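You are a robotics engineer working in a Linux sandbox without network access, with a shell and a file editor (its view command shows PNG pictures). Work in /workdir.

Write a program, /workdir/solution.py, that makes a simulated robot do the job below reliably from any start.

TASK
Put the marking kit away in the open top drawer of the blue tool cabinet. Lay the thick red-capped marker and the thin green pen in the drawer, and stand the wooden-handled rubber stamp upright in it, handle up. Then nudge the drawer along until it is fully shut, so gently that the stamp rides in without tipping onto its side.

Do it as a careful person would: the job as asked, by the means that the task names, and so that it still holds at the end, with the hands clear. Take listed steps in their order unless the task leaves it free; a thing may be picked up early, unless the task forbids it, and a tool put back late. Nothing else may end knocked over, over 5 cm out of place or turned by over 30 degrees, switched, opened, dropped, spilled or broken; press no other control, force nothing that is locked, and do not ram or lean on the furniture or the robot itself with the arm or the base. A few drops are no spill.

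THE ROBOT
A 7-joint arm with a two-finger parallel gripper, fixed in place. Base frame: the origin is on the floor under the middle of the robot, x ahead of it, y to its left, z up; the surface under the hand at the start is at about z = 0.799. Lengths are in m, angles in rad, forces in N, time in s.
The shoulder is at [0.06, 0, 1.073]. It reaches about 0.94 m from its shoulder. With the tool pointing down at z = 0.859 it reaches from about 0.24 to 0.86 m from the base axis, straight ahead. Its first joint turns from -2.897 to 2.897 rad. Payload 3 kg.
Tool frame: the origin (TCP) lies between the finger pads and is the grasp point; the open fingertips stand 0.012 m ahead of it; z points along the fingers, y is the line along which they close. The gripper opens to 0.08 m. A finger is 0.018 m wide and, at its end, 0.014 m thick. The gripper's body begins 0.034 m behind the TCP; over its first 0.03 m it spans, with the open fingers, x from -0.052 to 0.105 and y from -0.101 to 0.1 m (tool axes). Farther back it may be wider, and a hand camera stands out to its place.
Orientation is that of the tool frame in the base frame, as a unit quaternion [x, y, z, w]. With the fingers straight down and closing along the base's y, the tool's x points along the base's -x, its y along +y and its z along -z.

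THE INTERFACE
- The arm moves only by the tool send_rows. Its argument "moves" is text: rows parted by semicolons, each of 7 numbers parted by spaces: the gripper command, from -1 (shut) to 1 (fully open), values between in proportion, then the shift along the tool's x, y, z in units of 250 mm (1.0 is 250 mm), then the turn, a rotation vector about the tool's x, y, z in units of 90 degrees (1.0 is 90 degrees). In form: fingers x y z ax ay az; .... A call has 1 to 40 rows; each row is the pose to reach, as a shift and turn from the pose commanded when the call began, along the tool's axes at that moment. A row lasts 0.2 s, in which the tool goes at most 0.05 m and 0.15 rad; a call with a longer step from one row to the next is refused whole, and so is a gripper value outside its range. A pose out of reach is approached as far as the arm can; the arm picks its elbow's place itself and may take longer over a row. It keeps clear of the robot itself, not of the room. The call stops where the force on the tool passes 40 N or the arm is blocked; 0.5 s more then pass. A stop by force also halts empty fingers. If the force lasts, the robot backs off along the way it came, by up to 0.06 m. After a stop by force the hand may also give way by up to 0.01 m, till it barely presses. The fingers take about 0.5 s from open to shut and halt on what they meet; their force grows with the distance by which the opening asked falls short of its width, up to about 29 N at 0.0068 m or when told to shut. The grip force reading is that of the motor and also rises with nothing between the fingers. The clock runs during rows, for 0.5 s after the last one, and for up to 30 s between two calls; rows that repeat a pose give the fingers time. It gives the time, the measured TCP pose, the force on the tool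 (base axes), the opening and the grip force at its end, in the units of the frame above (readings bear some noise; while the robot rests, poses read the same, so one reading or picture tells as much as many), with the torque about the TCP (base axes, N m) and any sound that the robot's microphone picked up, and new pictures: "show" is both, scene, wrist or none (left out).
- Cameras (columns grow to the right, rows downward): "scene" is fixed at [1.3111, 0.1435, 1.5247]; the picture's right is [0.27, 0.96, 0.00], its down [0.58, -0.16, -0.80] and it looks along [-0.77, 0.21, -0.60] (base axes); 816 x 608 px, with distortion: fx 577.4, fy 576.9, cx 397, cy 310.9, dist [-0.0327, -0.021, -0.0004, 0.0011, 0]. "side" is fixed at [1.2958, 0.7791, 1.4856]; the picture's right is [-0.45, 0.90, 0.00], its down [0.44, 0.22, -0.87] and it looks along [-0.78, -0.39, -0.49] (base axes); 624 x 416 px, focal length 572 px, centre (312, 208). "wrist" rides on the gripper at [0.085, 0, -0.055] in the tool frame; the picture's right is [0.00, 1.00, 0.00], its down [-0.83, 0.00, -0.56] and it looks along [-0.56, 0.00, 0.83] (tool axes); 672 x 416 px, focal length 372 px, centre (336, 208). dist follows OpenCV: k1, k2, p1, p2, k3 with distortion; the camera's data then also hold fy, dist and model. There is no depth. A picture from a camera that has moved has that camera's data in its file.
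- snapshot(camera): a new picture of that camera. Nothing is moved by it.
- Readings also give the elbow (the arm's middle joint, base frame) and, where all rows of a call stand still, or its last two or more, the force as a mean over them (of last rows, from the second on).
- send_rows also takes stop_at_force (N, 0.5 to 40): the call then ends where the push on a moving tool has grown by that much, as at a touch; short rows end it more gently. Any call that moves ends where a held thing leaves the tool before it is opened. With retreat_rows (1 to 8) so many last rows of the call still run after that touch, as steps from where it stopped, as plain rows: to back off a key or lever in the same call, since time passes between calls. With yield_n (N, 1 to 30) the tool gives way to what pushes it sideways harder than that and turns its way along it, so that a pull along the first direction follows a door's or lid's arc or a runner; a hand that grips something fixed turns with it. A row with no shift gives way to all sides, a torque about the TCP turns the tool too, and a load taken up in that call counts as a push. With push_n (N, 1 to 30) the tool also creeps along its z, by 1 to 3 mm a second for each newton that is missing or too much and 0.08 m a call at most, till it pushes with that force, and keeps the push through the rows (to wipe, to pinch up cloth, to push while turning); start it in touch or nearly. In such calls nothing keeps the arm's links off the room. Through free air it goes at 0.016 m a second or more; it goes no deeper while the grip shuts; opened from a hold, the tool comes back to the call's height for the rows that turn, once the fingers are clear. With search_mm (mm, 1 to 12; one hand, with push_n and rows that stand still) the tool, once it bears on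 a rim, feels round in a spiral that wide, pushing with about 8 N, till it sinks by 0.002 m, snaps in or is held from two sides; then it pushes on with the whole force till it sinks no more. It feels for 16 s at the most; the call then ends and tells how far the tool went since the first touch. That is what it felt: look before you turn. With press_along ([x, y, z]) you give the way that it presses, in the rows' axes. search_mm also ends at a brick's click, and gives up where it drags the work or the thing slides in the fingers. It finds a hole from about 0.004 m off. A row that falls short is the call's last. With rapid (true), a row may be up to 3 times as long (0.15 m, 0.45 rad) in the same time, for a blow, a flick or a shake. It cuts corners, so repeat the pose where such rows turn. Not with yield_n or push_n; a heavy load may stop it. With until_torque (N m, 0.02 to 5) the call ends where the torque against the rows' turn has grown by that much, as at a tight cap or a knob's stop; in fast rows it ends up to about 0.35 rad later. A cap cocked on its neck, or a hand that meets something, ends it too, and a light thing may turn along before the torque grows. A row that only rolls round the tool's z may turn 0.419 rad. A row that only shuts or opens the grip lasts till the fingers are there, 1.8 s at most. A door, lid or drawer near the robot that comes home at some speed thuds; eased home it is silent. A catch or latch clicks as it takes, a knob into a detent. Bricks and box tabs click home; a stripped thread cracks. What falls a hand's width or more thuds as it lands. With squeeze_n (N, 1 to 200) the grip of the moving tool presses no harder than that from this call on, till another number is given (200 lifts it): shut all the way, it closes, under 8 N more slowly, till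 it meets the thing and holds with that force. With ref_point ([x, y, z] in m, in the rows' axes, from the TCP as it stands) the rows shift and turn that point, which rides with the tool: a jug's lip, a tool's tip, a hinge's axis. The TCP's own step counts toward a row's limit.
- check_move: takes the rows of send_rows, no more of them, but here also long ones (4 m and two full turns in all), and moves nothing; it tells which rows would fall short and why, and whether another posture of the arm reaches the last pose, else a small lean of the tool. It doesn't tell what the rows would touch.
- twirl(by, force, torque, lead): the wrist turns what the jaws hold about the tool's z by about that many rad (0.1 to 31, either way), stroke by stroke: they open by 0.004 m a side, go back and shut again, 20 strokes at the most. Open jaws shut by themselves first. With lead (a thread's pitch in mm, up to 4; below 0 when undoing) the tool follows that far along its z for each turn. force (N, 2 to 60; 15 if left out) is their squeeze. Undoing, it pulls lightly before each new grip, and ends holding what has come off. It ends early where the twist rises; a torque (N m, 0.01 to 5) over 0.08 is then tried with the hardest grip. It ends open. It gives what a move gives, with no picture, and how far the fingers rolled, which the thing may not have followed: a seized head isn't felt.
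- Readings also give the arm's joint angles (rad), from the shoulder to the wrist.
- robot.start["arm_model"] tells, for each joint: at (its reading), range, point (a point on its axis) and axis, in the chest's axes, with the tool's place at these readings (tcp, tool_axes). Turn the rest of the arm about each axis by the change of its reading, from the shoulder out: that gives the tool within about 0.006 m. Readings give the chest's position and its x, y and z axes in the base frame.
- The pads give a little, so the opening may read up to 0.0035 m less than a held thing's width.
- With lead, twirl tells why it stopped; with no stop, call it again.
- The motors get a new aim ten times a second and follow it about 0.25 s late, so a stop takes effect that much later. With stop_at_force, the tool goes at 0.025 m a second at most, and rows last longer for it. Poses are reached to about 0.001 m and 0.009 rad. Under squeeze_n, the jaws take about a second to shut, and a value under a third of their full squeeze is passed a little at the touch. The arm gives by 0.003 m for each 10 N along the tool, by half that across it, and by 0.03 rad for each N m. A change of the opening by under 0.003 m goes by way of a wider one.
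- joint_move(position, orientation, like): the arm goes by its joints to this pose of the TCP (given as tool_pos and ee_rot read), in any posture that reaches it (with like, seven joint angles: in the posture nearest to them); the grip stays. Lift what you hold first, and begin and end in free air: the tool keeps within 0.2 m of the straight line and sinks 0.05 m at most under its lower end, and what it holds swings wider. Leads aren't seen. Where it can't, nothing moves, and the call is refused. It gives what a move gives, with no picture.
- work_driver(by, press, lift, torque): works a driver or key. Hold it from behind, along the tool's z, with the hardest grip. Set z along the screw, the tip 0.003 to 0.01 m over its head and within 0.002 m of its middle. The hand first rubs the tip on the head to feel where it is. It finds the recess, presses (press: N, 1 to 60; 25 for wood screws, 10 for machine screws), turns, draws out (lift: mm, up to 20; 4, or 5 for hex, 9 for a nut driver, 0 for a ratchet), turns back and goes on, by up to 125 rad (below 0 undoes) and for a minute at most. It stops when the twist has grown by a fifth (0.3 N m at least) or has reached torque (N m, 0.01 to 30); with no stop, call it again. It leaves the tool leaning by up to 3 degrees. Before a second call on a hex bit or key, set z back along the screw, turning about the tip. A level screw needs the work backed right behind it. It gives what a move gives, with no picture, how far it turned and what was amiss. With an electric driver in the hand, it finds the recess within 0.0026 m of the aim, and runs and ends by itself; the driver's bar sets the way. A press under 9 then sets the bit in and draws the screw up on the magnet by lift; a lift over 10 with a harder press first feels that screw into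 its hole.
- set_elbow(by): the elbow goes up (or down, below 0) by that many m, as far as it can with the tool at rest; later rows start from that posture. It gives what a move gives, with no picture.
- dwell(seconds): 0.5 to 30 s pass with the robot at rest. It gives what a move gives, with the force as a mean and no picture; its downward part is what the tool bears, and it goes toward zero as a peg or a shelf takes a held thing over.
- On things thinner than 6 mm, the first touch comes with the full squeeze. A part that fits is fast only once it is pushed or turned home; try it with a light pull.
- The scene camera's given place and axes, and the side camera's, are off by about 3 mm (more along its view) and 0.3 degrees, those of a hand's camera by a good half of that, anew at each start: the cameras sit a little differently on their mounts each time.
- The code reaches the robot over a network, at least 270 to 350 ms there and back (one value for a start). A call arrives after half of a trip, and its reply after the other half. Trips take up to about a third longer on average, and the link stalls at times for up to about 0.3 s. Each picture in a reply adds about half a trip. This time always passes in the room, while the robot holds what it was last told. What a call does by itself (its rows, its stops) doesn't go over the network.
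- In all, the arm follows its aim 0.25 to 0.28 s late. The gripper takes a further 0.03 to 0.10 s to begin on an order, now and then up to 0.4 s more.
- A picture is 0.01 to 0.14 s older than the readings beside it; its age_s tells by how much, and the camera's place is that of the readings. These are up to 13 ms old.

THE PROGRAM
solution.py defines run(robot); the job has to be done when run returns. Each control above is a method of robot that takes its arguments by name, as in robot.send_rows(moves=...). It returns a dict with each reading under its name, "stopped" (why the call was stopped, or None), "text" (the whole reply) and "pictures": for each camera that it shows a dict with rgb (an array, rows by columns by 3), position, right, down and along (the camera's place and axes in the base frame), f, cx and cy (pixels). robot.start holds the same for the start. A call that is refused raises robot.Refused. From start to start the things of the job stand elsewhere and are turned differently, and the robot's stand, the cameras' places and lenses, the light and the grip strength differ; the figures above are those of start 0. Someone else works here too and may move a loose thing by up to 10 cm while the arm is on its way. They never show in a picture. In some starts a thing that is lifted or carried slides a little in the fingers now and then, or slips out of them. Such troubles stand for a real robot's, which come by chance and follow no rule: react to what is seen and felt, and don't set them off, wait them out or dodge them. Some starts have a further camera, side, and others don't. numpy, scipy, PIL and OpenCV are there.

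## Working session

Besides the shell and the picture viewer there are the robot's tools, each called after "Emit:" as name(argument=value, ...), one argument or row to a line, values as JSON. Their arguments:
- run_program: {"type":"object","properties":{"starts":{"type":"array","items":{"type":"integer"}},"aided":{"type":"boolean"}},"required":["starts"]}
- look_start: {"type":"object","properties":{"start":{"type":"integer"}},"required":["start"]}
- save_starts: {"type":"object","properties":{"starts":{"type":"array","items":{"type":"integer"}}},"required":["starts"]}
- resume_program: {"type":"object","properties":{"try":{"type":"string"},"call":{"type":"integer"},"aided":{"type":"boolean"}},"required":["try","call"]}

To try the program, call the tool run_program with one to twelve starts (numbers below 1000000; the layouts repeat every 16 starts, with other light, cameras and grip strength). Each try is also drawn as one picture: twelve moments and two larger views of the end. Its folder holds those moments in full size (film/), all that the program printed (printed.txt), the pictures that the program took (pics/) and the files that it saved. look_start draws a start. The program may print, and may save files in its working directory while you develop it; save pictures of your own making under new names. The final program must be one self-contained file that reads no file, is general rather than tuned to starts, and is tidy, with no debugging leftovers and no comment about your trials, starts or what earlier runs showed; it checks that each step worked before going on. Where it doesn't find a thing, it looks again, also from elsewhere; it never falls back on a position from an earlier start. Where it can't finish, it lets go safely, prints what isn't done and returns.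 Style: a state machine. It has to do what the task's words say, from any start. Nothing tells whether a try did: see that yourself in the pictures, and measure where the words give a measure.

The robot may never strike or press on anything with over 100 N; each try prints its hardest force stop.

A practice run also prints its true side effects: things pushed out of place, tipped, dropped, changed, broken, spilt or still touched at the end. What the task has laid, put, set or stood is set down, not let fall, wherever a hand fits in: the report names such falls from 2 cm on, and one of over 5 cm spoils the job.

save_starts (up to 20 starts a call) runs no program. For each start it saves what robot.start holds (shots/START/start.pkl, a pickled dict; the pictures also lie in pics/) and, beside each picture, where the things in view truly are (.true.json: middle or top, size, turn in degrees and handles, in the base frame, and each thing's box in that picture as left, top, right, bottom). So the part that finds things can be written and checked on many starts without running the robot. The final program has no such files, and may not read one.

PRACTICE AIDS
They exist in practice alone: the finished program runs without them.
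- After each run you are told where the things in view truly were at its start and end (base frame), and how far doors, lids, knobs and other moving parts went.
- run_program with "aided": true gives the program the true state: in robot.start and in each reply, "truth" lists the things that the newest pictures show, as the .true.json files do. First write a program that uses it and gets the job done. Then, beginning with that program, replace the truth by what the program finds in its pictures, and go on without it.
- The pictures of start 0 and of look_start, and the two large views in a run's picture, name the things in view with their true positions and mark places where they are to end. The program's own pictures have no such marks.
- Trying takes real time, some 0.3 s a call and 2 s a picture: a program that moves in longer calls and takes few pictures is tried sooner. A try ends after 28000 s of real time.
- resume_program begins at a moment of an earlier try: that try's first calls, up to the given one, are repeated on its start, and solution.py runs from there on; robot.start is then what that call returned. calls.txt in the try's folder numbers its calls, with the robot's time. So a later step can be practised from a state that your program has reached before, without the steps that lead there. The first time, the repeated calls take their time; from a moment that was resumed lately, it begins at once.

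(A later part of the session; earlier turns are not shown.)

View /workdir/dev/m_scene_0.jpg

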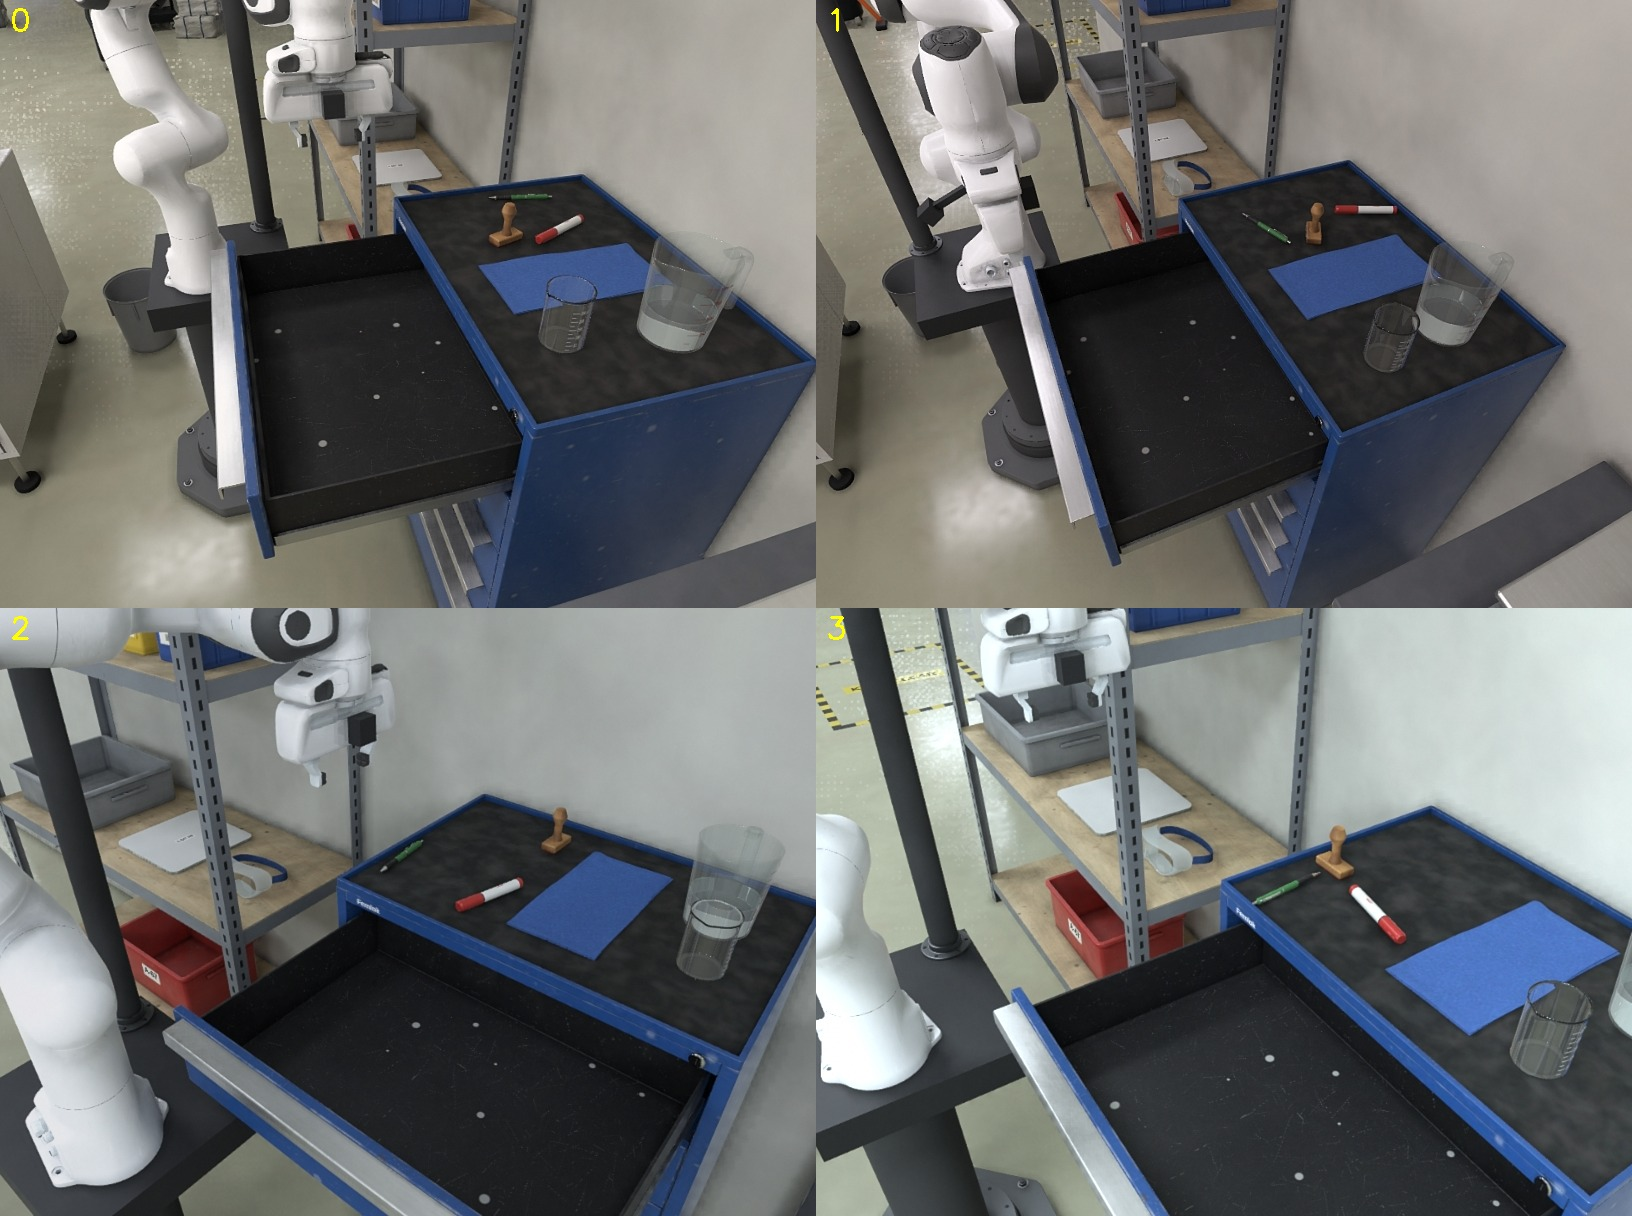

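View /workdir/dev/m_scene_1.jpg

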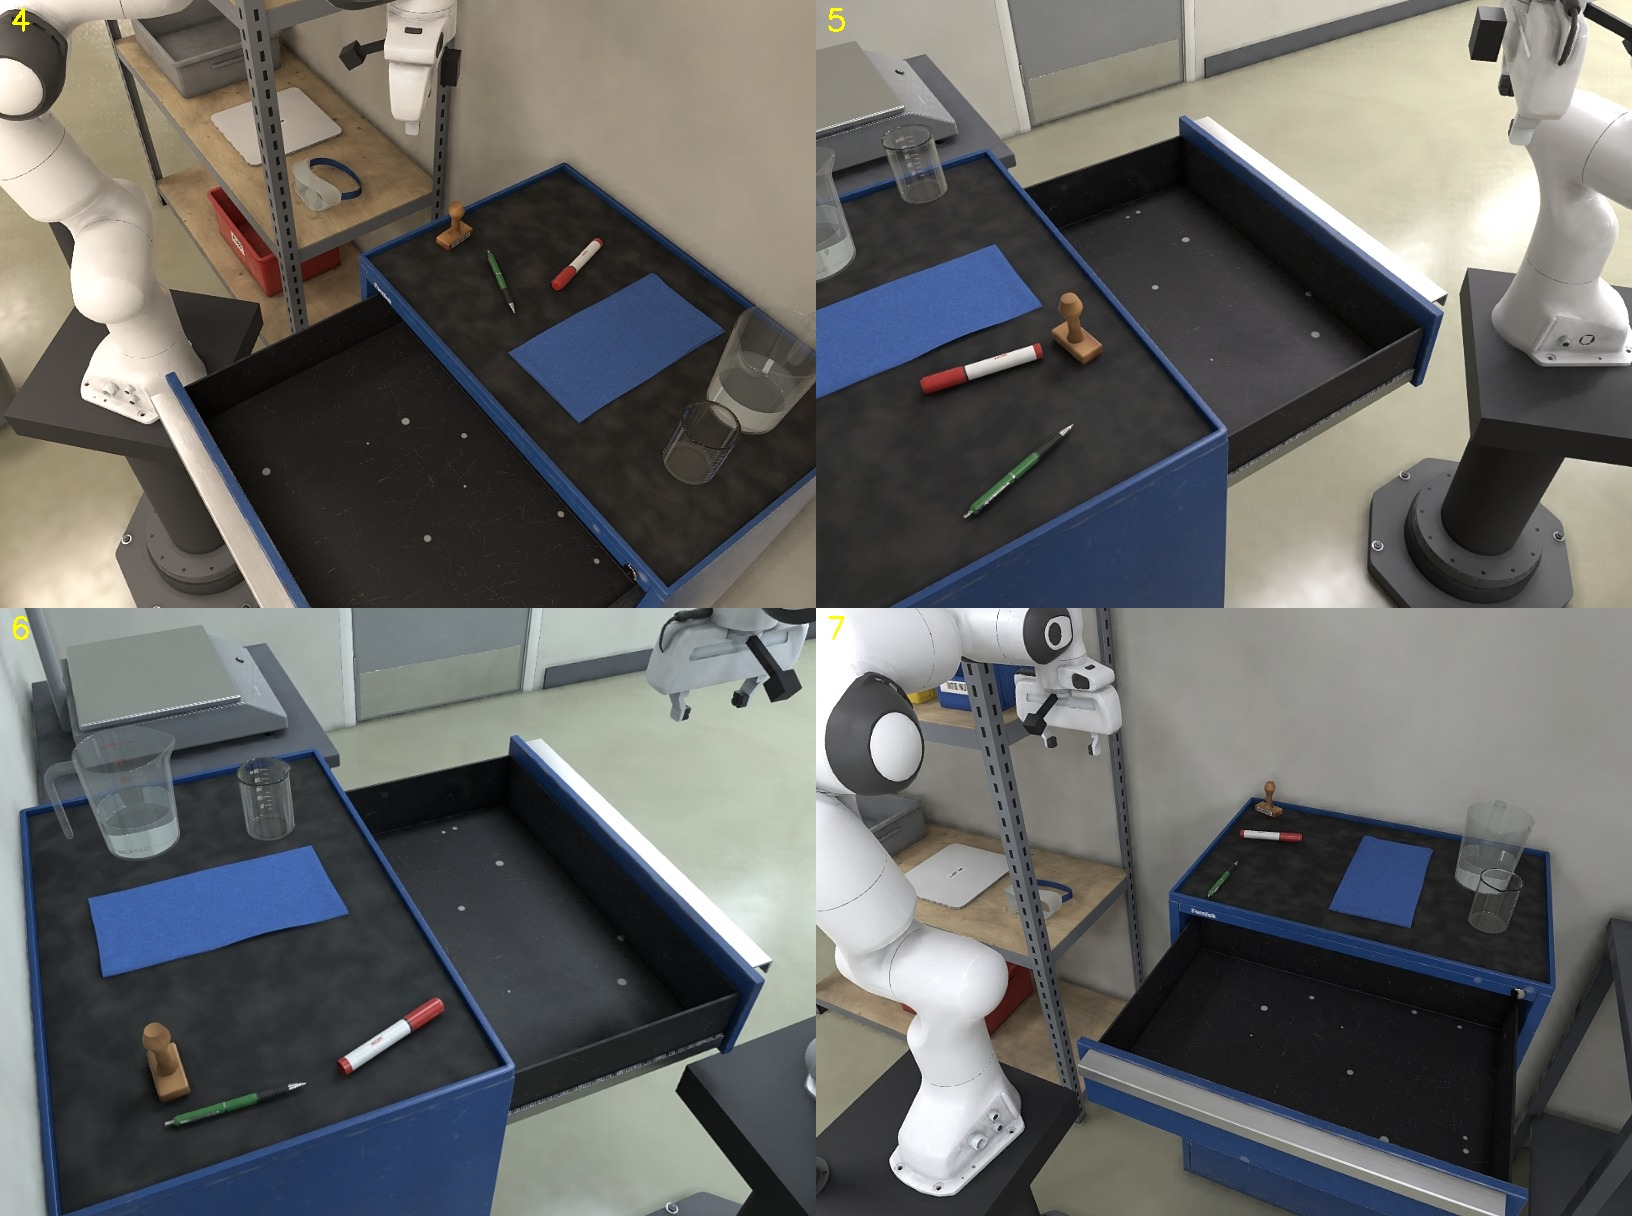

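View /workdir/dev/m_scene_2.jpg

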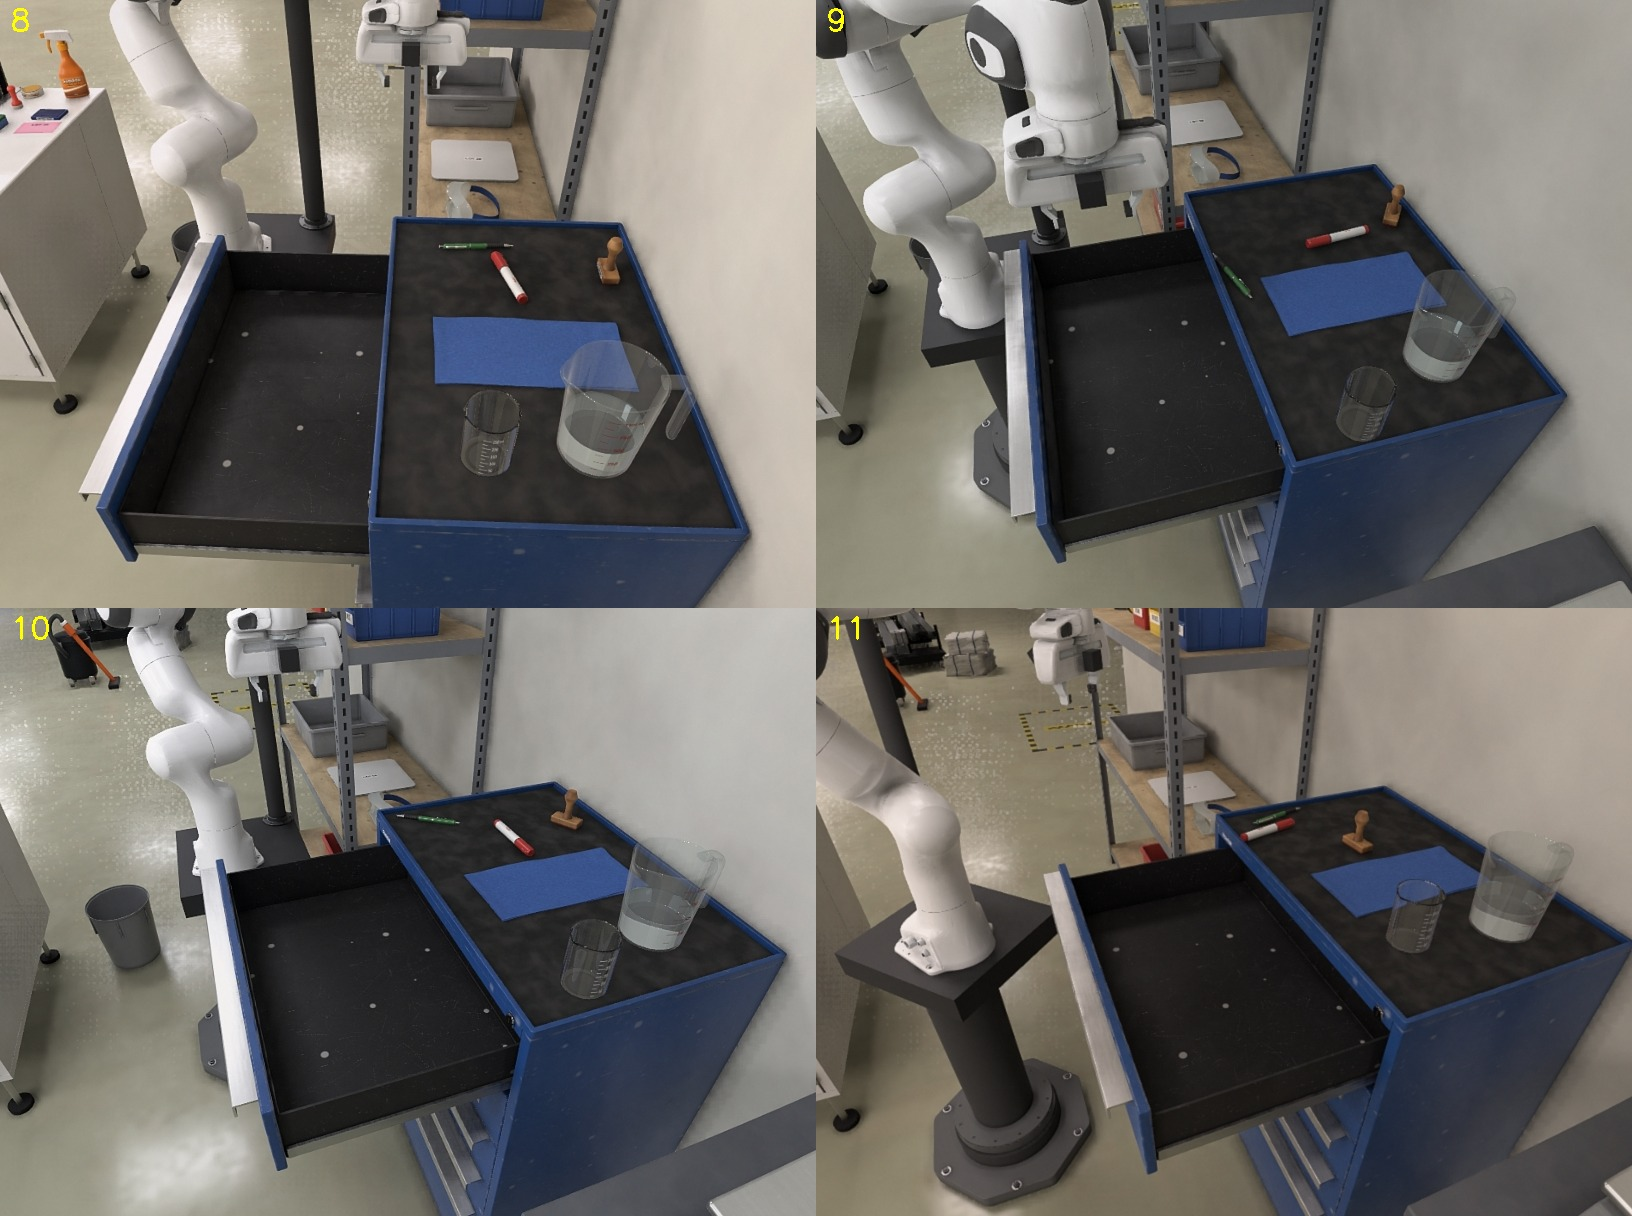

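View /workdir/dev/m_scene_3.jpg

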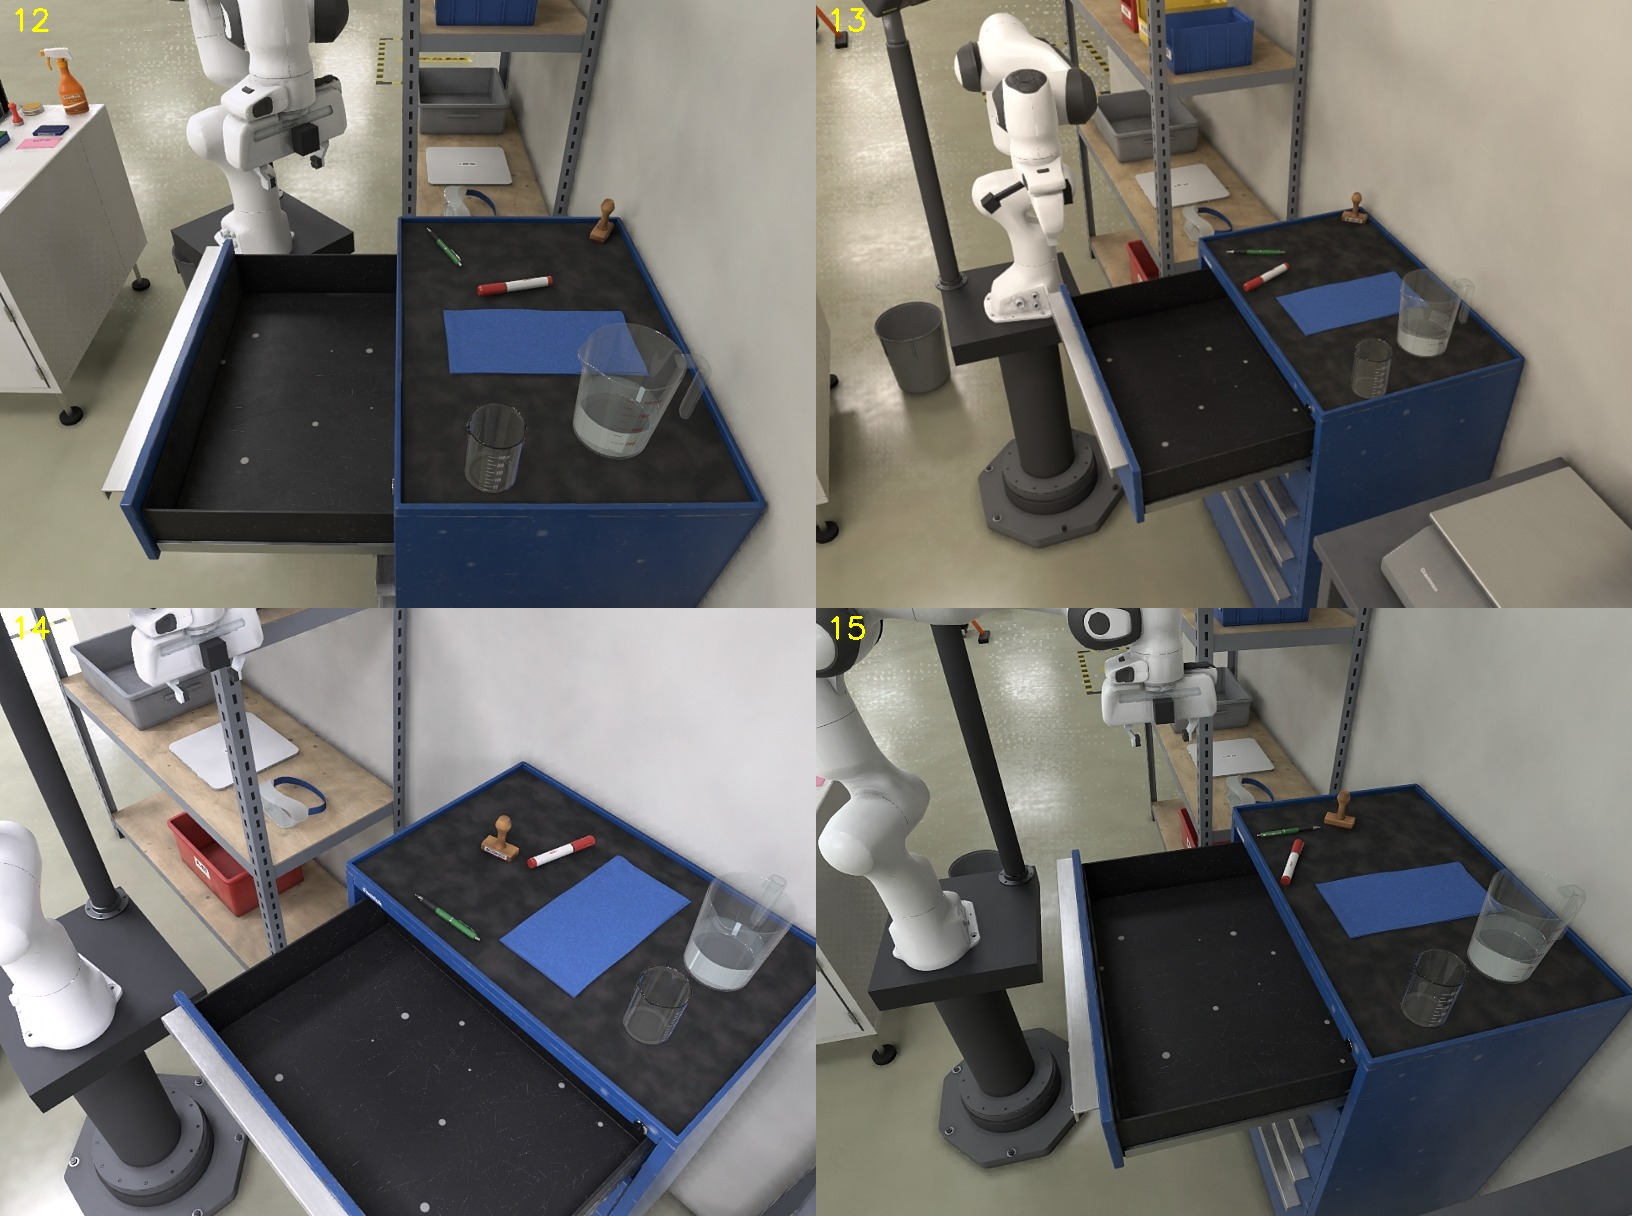

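```bash
cd /workdir; python3 -c "
import pickle, numpy as np, json
for i in range(16):
    s=pickle.load(open(f'shots/{i}/start.pkl','rb'))
    T={}
    for c in ['scene','side','wrist']:
        for t in json.load(open(f'shots/{i}/pics/000_{c}.true.json'))['things']:
            T.setdefault(t['name'],t)
    print('==',i,s['tool_pos'],s['ee_rot'],s['chest position'],s['joint angles'], 'scene',s['pictures']['scene']['position'],'side',s['pictures']['side']['position'])
    for n,t in sorted(T.items()):
        print('   ',n,{k:v for k,v in t.items() if k not in('name','box','moves','tilt','foot_top_z')})
" | sed "s/'//g"
```

```text
== 0 [0.3987, 0.2834, 1.1871] [0.0, 1.0, 0.0, 0.0] [0.0, 0.0002, 1.073] [0.665, -0.375, 0.028, 2.166, 0.01, 1.351, 0.688] scene [1.3111 0.1435 1.5247] side [1.2958 0.7791 1.4856]
    marker pen {centre: [0.431, 0.718, 0.969], size: [0.135, 0.02, 0.018], yaw: -65.0}
    pen {centre: [0.275, 0.706, 0.965], size: [0.142, 0.012, 0.01], yaw: -102.0}
    rubber stamp {centre: [0.434, 0.602, 0.999], size: [0.062, 0.03, 0.078], yaw: -72.0}
    top tool cabinet drawer {centre: [0.55, 0.199, 0.841], handles: [[0.55, 0.046, 0.912]], axis: [0.0, -1.0, 0.0], now: 0.36, shut_open: [0.0, 0.375]}
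    top tool cabinet drawer inside {top: [0.55, 0.299, 0.799], size: [0.6, 0.402], yaw: 0.0}
== 1 [0.0747, -0.486, 1.1629] [0.0, 1.0, 0.0, 0.0] [0.0, 0.0001, 1.0727] [-1.501, -0.236, -0.037, 2.093, -0.009, 1.283, -1.534] scene [ 0.0923 -1.214   1.6578] side [ 0.7527 -1.5383  1.8781]
    marker pen {centre: [0.809, -0.41, 0.969], size: [0.135, 0.02, 0.018], yaw: 158.0}
    pen {centre: [0.576, -0.382, 0.965], size: [0.142, 0.012, 0.01], yaw: 109.0}
    rubber stamp {centre: [0.657, -0.442, 0.999], size: [0.062, 0.03, 0.078], yaw: -119.0}
    top tool cabinet drawer {centre: [0.199, -0.55, 0.841], handles: [[0.046, -0.55, 0.912]], axis: [-1.0, 0.0, 0.0], now: 0.36, shut_open: [0.0, 0.375]}
    top tool cabinet drawer inside {top: [0.299, -0.55, 0.799], size: [0.6, 0.402], yaw: -90.0}
== 2 [0.1389, 0.4349, 1.2076] [0.0, 1.0, 0.0, 0.0] [0.0001, 0.0001, 1.073] [1.349, -0.374, 0.035, 2.112, 0.014, 1.403, 1.379] scene [ 0.7781 -0.2239  1.572 ] side [0.9997 0.3043 1.7545]
    marker pen {centre: [0.292, 0.614, 0.969], size: [0.135, 0.02, 0.018], yaw: -105.0}
    pen {centre: [0.093, 0.627, 0.965], size: [0.142, 0.012, 0.01], yaw: -84.0}
    rubber stamp {centre: [0.29, 0.846, 0.999], size: [0.062, 0.03, 0.078], yaw: -91.0}
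    top tool cabinet drawer {centre: [0.4, 0.249, 0.841], handles: [[0.4, 0.096, 0.912]], axis: [0.0, -1.0, 0.0], now: 0.36, shut_open: [0.0, 0.375]}
    top tool cabinet drawer inside {top: [0.4, 0.349, 0.799], size: [0.6, 0.402], yaw: 0.0}
== 3 [0.0736, 0.3669, 1.2466] [0.0, 1.0, 0.001, 0.001] [-0.0002, -0.0, 1.073] [1.215, -0.611, 0.225, 2.187, 0.127, 1.552, 1.398] scene [ 1.0556 -0.0119  1.6488] side [1.7405 0.1068 2.1265]
    marker pen {centre: [0.407, 0.686, 0.969], size: [0.135, 0.02, 0.018], yaw: -11.0}
    pen {centre: [0.28, 0.619, 0.965], size: [0.142, 0.012, 0.01], yaw: 96.0}
    rubber stamp {centre: [0.273, 0.718, 0.999], size: [0.062, 0.03, 0.078], yaw: 180.0}
    top tool cabinet drawer {centre: [0.55, 0.299, 0.841], handles: [[0.55, 0.146, 0.912]], axis: [0.0, -1.0, 0.0], now: 0.36, shut_open: [0.0, 0.375]}
    top tool cabinet drawer inside {top: [0.55, 0.399, 0.799], size: [0.6, 0.402], yaw: 0.0}
== 4 [0.4768, 0.1973, 1.242] [0.0, 1.0, 0.0, 0.0] [-0.0001, -0.0001, 1.0729] [0.396, -0.307, 0.038, 1.962, 0.012, 1.487, 0.433] scene [ 0.6208 -0.6778  1.8035] side [ 1.1642 -0.2164  1.8146]
    marker pen {centre: [0.745, 0.213, 0.969], size: [0.135, 0.02, 0.018], yaw: -119.0}
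    pen {centre: [0.624, 0.152, 0.965], size: [0.142, 0.012, 0.01], yaw: -67.0}
    rubber stamp {centre: [0.537, 0.239, 0.999], size: [0.062, 0.03, 0.078], yaw: 56.0}
    top tool cabinet drawer {centre: [0.459, -0.248, 0.841], handles: [[0.351, -0.356, 0.912]], axis: [-0.71, -0.71, 0.0], now: 0.36, shut_open: [0.0, 0.375]}
    top tool cabinet drawer inside {top: [0.53, -0.177, 0.799], size: [0.6, 0.402], yaw: -45.0}
== 5 [0.2652, 0.2742, 1.2574] [0.0, 1.0, 0.0, 0.0] [0.0001, -0.0001, 1.0729] [0.796, -0.66, 0.089, 2.206, 0.054, 1.595, 0.867] scene [0.4243 0.9313 1.5731] side [ 0.5977 -0.5869  1.5268]
    marker pen {centre: [0.784, 0.445, 0.969], size: [0.135, 0.02, 0.018], yaw: 36.0}
    pen {centre: [0.69, 0.563, 0.965], size: [0.142, 0.012, 0.01], yaw: -117.0}
    rubber stamp {centre: [0.692, 0.386, 0.999], size: [0.062, 0.03, 0.078], yaw: -35.0}
    top tool cabinet drawer {centre: [0.565, 0.07, 0.841], handles: [[0.457, -0.038, 0.912]], axis: [-0.71, -0.71, 0.0], now: 0.36, shut_open: [0.0, 0.375]}
    top tool cabinet drawer inside {top: [0.636, 0.141, 0.799], size: [0.6, 0.402], yaw: -45.0}
== 6 [0.3842, 0.1406, 1.1672] [0.0, 1.0, 0.0, 0.0] [-0.0001, -0.0, 1.0732] [0.342, -0.656, 0.052, 2.436, 0.033, 1.361, 0.377] scene [-0.2823  0.8273  1.6175] side [ 1.1161 -0.2728  1.8288]
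    marker pen {centre: [0.197, 0.64, 0.969], size: [0.135, 0.02, 0.018], yaw: -72.0}
    pen {centre: [0.177, 0.814, 0.965], size: [0.142, 0.012, 0.01], yaw: -92.0}
    rubber stamp {centre: [0.238, 0.871, 0.999], size: [0.062, 0.03, 0.078], yaw: -177.0}
    top tool cabinet drawer {centre: [0.45, 0.299, 0.841], handles: [[0.45, 0.146, 0.912]], axis: [0.0, -1.0, 0.0], now: 0.36, shut_open: [0.0, 0.375]}
    top tool cabinet drawer inside {top: [0.45, 0.399, 0.799], size: [0.6, 0.402], yaw: 0.0}
== 7 [0.5247, 0.0405, 1.2205] [0.0, 1.0, 0.0, 0.0] [0.0, 0.0, 1.0729] [0.047, -0.297, 0.035, 2.007, 0.01, 1.431, 0.079] scene [-0.3468 -0.6125  1.6092] side [ 0.0857 -1.1027  1.6698]
    marker pen {centre: [0.778, -0.269, 0.969], size: [0.135, 0.02, 0.018], yaw: -76.0}
    parts bin {centre: [0.69, 0.33, 1.293], size: [0.15, 0.235, 0.125], yaw: -90.0, handles: [[0.576, 0.33, 1.295]]}
    pen {centre: [0.584, -0.237, 0.965], size: [0.142, 0.012, 0.01], yaw: -2.0}
    rubber stamp {centre: [0.898, -0.222, 0.999], size: [0.062, 0.03, 0.078], yaw: -109.0}
    top tool cabinet drawer {centre: [0.249, -0.5, 0.841], handles: [[0.096, -0.5, 0.912]], axis: [-1.0, 0.0, 0.0], now: 0.36, shut_open: [0.0, 0.375]}
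    top tool cabinet drawer inside {top: [0.349, -0.5, 0.799], size: [0.6, 0.402], yaw: -90.0}
== 8 [0.0668, 0.4175, 1.2111] [0.0, 1.0, 0.0, 0.0] [0.0001, 0.0001, 1.0731] [1.1, -0.485, 0.36, 2.164, 0.168, 1.438, 1.398] scene [1.2338 0.4357 1.6479] side [ 0.7553 -0.2829  1.7092]
    marker pen {centre: [0.346, 0.604, 0.969], size: [0.135, 0.02, 0.018], yaw: -163.0}
    parts bin {centre: [-0.33, 0.59, 1.293], size: [0.15, 0.235, 0.125], yaw: 0.0, handles: [[-0.33, 0.476, 1.295]]}
    pen {centre: [0.252, 0.551, 0.965], size: [0.142, 0.012, 0.01], yaw: 94.0}
    rubber stamp {centre: [0.323, 0.785, 0.999], size: [0.062, 0.03, 0.078], yaw: -2.0}
    top tool cabinet drawer {centre: [0.5, 0.149, 0.841], handles: [[0.5, -0.004, 0.912]], axis: [0.0, -1.0, 0.0], now: 0.36, shut_open: [0.0, 0.375]}
    top tool cabinet drawer inside {top: [0.5, 0.249, 0.799], size: [0.6, 0.402], yaw: 0.0}
== 9 [0.4485, 0.2862, 1.2358] [0.0, 1.0, 0.0, 0.0] [-0.0001, -0.0, 1.0728] [0.606, -0.243, 0.024, 1.915, 0.005, 1.47, 0.63] scene [1.0849 0.2774 1.6949] side [-0.279   0.7124  1.7017]
    marker pen {centre: [0.284, 0.753, 0.969], size: [0.135, 0.02, 0.018], yaw: -84.0}
    pen {centre: [0.334, 0.518, 0.965], size: [0.142, 0.012, 0.01], yaw: -165.0}
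    rubber stamp {centre: [0.247, 0.894, 0.999], size: [0.062, 0.03, 0.078], yaw: -36.0}
    top tool cabinet drawer {centre: [0.4, 0.249, 0.841], handles: [[0.4, 0.096, 0.912]], axis: [0.0, -1.0, 0.0], now: 0.36, shut_open: [0.0, 0.375]}
    top tool cabinet drawer inside {top: [0.4, 0.349, 0.799], size: [0.6, 0.402], yaw: 0.0}
== 10 [0.3383, 0.17, 1.251] [0.0, 1.0, 0.0, 0.0] [0.0001, 0.0001, 1.0729] [0.424, -0.716, 0.082, 2.257, 0.054, 1.597, 0.487] scene [1.3929 0.0088 1.5433] side [1.4019 0.655  1.5433]
    marker pen {centre: [0.52, 0.566, 0.969], size: [0.135, 0.02, 0.018], yaw: 2.0}
    pen {centre: [0.38, 0.434, 0.965], size: [0.142, 0.012, 0.01], yaw: -125.0}
    rubber stamp {centre: [0.494, 0.711, 0.999], size: [0.062, 0.03, 0.078], yaw: -149.0}
    top tool cabinet drawer {centre: [0.65, 0.099, 0.841], handles: [[0.65, -0.054, 0.912]], axis: [0.0, -1.0, 0.0], now: 0.36, shut_open: [0.0, 0.375]}
    top tool cabinet drawer inside {top: [0.65, 0.199, 0.799], size: [0.6, 0.402], yaw: 0.0}
== 11 [0.2286, 0.3267, 1.2268] [0.0, 1.0, 0.0, 0.0] [0.0001, 0.0, 1.073] [1.126, -0.597, -0.023, 2.244, -0.012, 1.496, 1.108] scene [ 0.9346 -0.6201  1.4987] side [ 0.2852 -0.6202  1.4987]
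    marker pen {centre: [0.63, 0.385, 0.969], size: [0.135, 0.02, 0.018], yaw: 57.0}
    pen {centre: [0.624, 0.467, 0.965], size: [0.142, 0.012, 0.01], yaw: 59.0}
    rubber stamp {centre: [0.816, 0.401, 0.999], size: [0.062, 0.03, 0.078], yaw: 142.0}
    top tool cabinet drawer {centre: [0.565, -0.001, 0.841], handles: [[0.457, -0.109, 0.912]], axis: [-0.71, -0.71, 0.0], now: 0.36, shut_open: [0.0, 0.375]}
    top tool cabinet drawer inside {top: [0.636, 0.07, 0.799], size: [0.6, 0.402], yaw: -45.0}
== 12 [0.5083, -0.1847, 1.1917] [0.0, 1.0, 0.0, 0.0] [-0.0001, -0.0001, 1.073] [-0.173, -0.248, -0.194, 2.026, -0.049, 1.358, -0.351] scene [ 1.2396 -0.6785  1.6293] side [0.4186 0.5191 1.8496]
    marker pen {centre: [0.771, 0.074, 0.969], size: [0.135, 0.02, 0.018], yaw: -121.0}
    pen {centre: [0.596, 0.081, 0.965], size: [0.142, 0.012, 0.01], yaw: 160.0}
    rubber stamp {centre: [0.786, 0.34, 0.999], size: [0.062, 0.03, 0.078], yaw: 104.0}
    top tool cabinet drawer {centre: [0.53, -0.319, 0.841], handles: [[0.421, -0.427, 0.912]], axis: [-0.71, -0.71, 0.0], now: 0.36, shut_open: [0.0, 0.375]}
    top tool cabinet drawer inside {top: [0.6, -0.248, 0.799], size: [0.6, 0.402], yaw: -45.0}
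== 13 [0.0357, -0.5056, 1.2475] [0.0, 1.0, 0.0, 0.0] [0.0001, 0.0, 1.0731] [-1.562, -0.166, -0.051, 1.805, -0.009, 1.503, -1.613] scene [-0.1339 -1.8373  2.0015] side [ 0.188  -1.095   1.8039]
    marker pen {centre: [0.527, -0.429, 0.969], size: [0.135, 0.02, 0.018], yaw: -158.0}
    pen {centre: [0.549, -0.315, 0.965], size: [0.142, 0.012, 0.01], yaw: 158.0}
    rubber stamp {centre: [0.852, -0.258, 0.999], size: [0.062, 0.03, 0.078], yaw: -38.0}
    top tool cabinet drawer {centre: [0.199, -0.55, 0.841], handles: [[0.046, -0.55, 0.912]], axis: [-1.0, 0.0, 0.0], now: 0.36, shut_open: [0.0, 0.375]}
    top tool cabinet drawer inside {top: [0.299, -0.55, 0.799], size: [0.6, 0.402], yaw: -90.0}
== 14 [0.0395, 0.4088, 1.2465] [0.0, 1.0, 0.0, 0.0] [0.0001, 0.0, 1.073] [1.143, -0.501, 0.36, 2.084, 0.171, 1.531, 1.454] scene [ 0.9776 -0.0203  1.7979] side [1.4218 0.4872 2.0535]
    marker pen {centre: [0.49, 0.796, 0.969], size: [0.135, 0.02, 0.018], yaw: 76.0}
    parts bin {centre: [-0.23, 0.69, 1.293], size: [0.15, 0.235, 0.125], yaw: 0.0, handles: [[-0.23, 0.576, 1.295]]}
    pen {centre: [0.465, 0.538, 0.965], size: [0.142, 0.012, 0.01], yaw: -176.0}
    rubber stamp {centre: [0.412, 0.718, 0.999], size: [0.062, 0.03, 0.078], yaw: 13.0}
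    top tool cabinet drawer {centre: [0.6, 0.249, 0.841], handles: [[0.6, 0.096, 0.912]], axis: [0.0, -1.0, 0.0], now: 0.36, shut_open: [0.0, 0.375]}
    top tool cabinet drawer inside {top: [0.6, 0.349, 0.799], size: [0.6, 0.402], yaw: 0.0}
== 15 [0.0793, 0.529, 1.1786] [0.0, 1.0, 0.0, 0.0] [-0.0002, 0.0, 1.0731] [1.253, -0.11, 0.267, 1.915, 0.03, 1.333, 1.511] scene [1.0275 0.3832 1.5993] side [ 1.3449 -0.2438  2.0607]
    marker pen {centre: [0.234, 0.749, 0.969], size: [0.135, 0.02, 0.018], yaw: 148.0}
    pen {centre: [0.129, 0.78, 0.965], size: [0.142, 0.012, 0.01], yaw: 90.0}
    rubber stamp {centre: [0.12, 0.898, 0.999], size: [0.062, 0.03, 0.078], yaw: -126.0}
    top tool cabinet drawer {centre: [0.35, 0.449, 0.841], handles: [[0.35, 0.296, 0.912]], axis: [0.0, -1.0, 0.0], now: 0.36, shut_open: [0.0, 0.375]}
    top tool cabinet drawer inside {top: [0.35, 0.549, 0.799], size: [0.6, 0.402], yaw: 0.0}
```

```bash
cd /workdir; python3 -c "
import pickle, numpy as np, cv2
for cam in ['wrist','side']:
    ims=[]
    for i in range(16):
        s=pickle.load(open(f'shots/{i}/start.pkl','rb'))
        im=s['pictures'][cam]['rgb'][:,:,::-1].copy()
        im=cv2.resize(im,None,fx=.62,fy=.62,interpolation=cv2.INTER_AREA)
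        cv2.putText(im,str(i),(10,30),0,1,(0,255,255),2)
        ims.append(im)
    cv2.imwrite(f'dev/m_{cam}.jpg',np.vstack([np.hstack(ims[k*4:k*4+4]) for k in range(4)]),[1,92])
"
```

```text
(no output)
```

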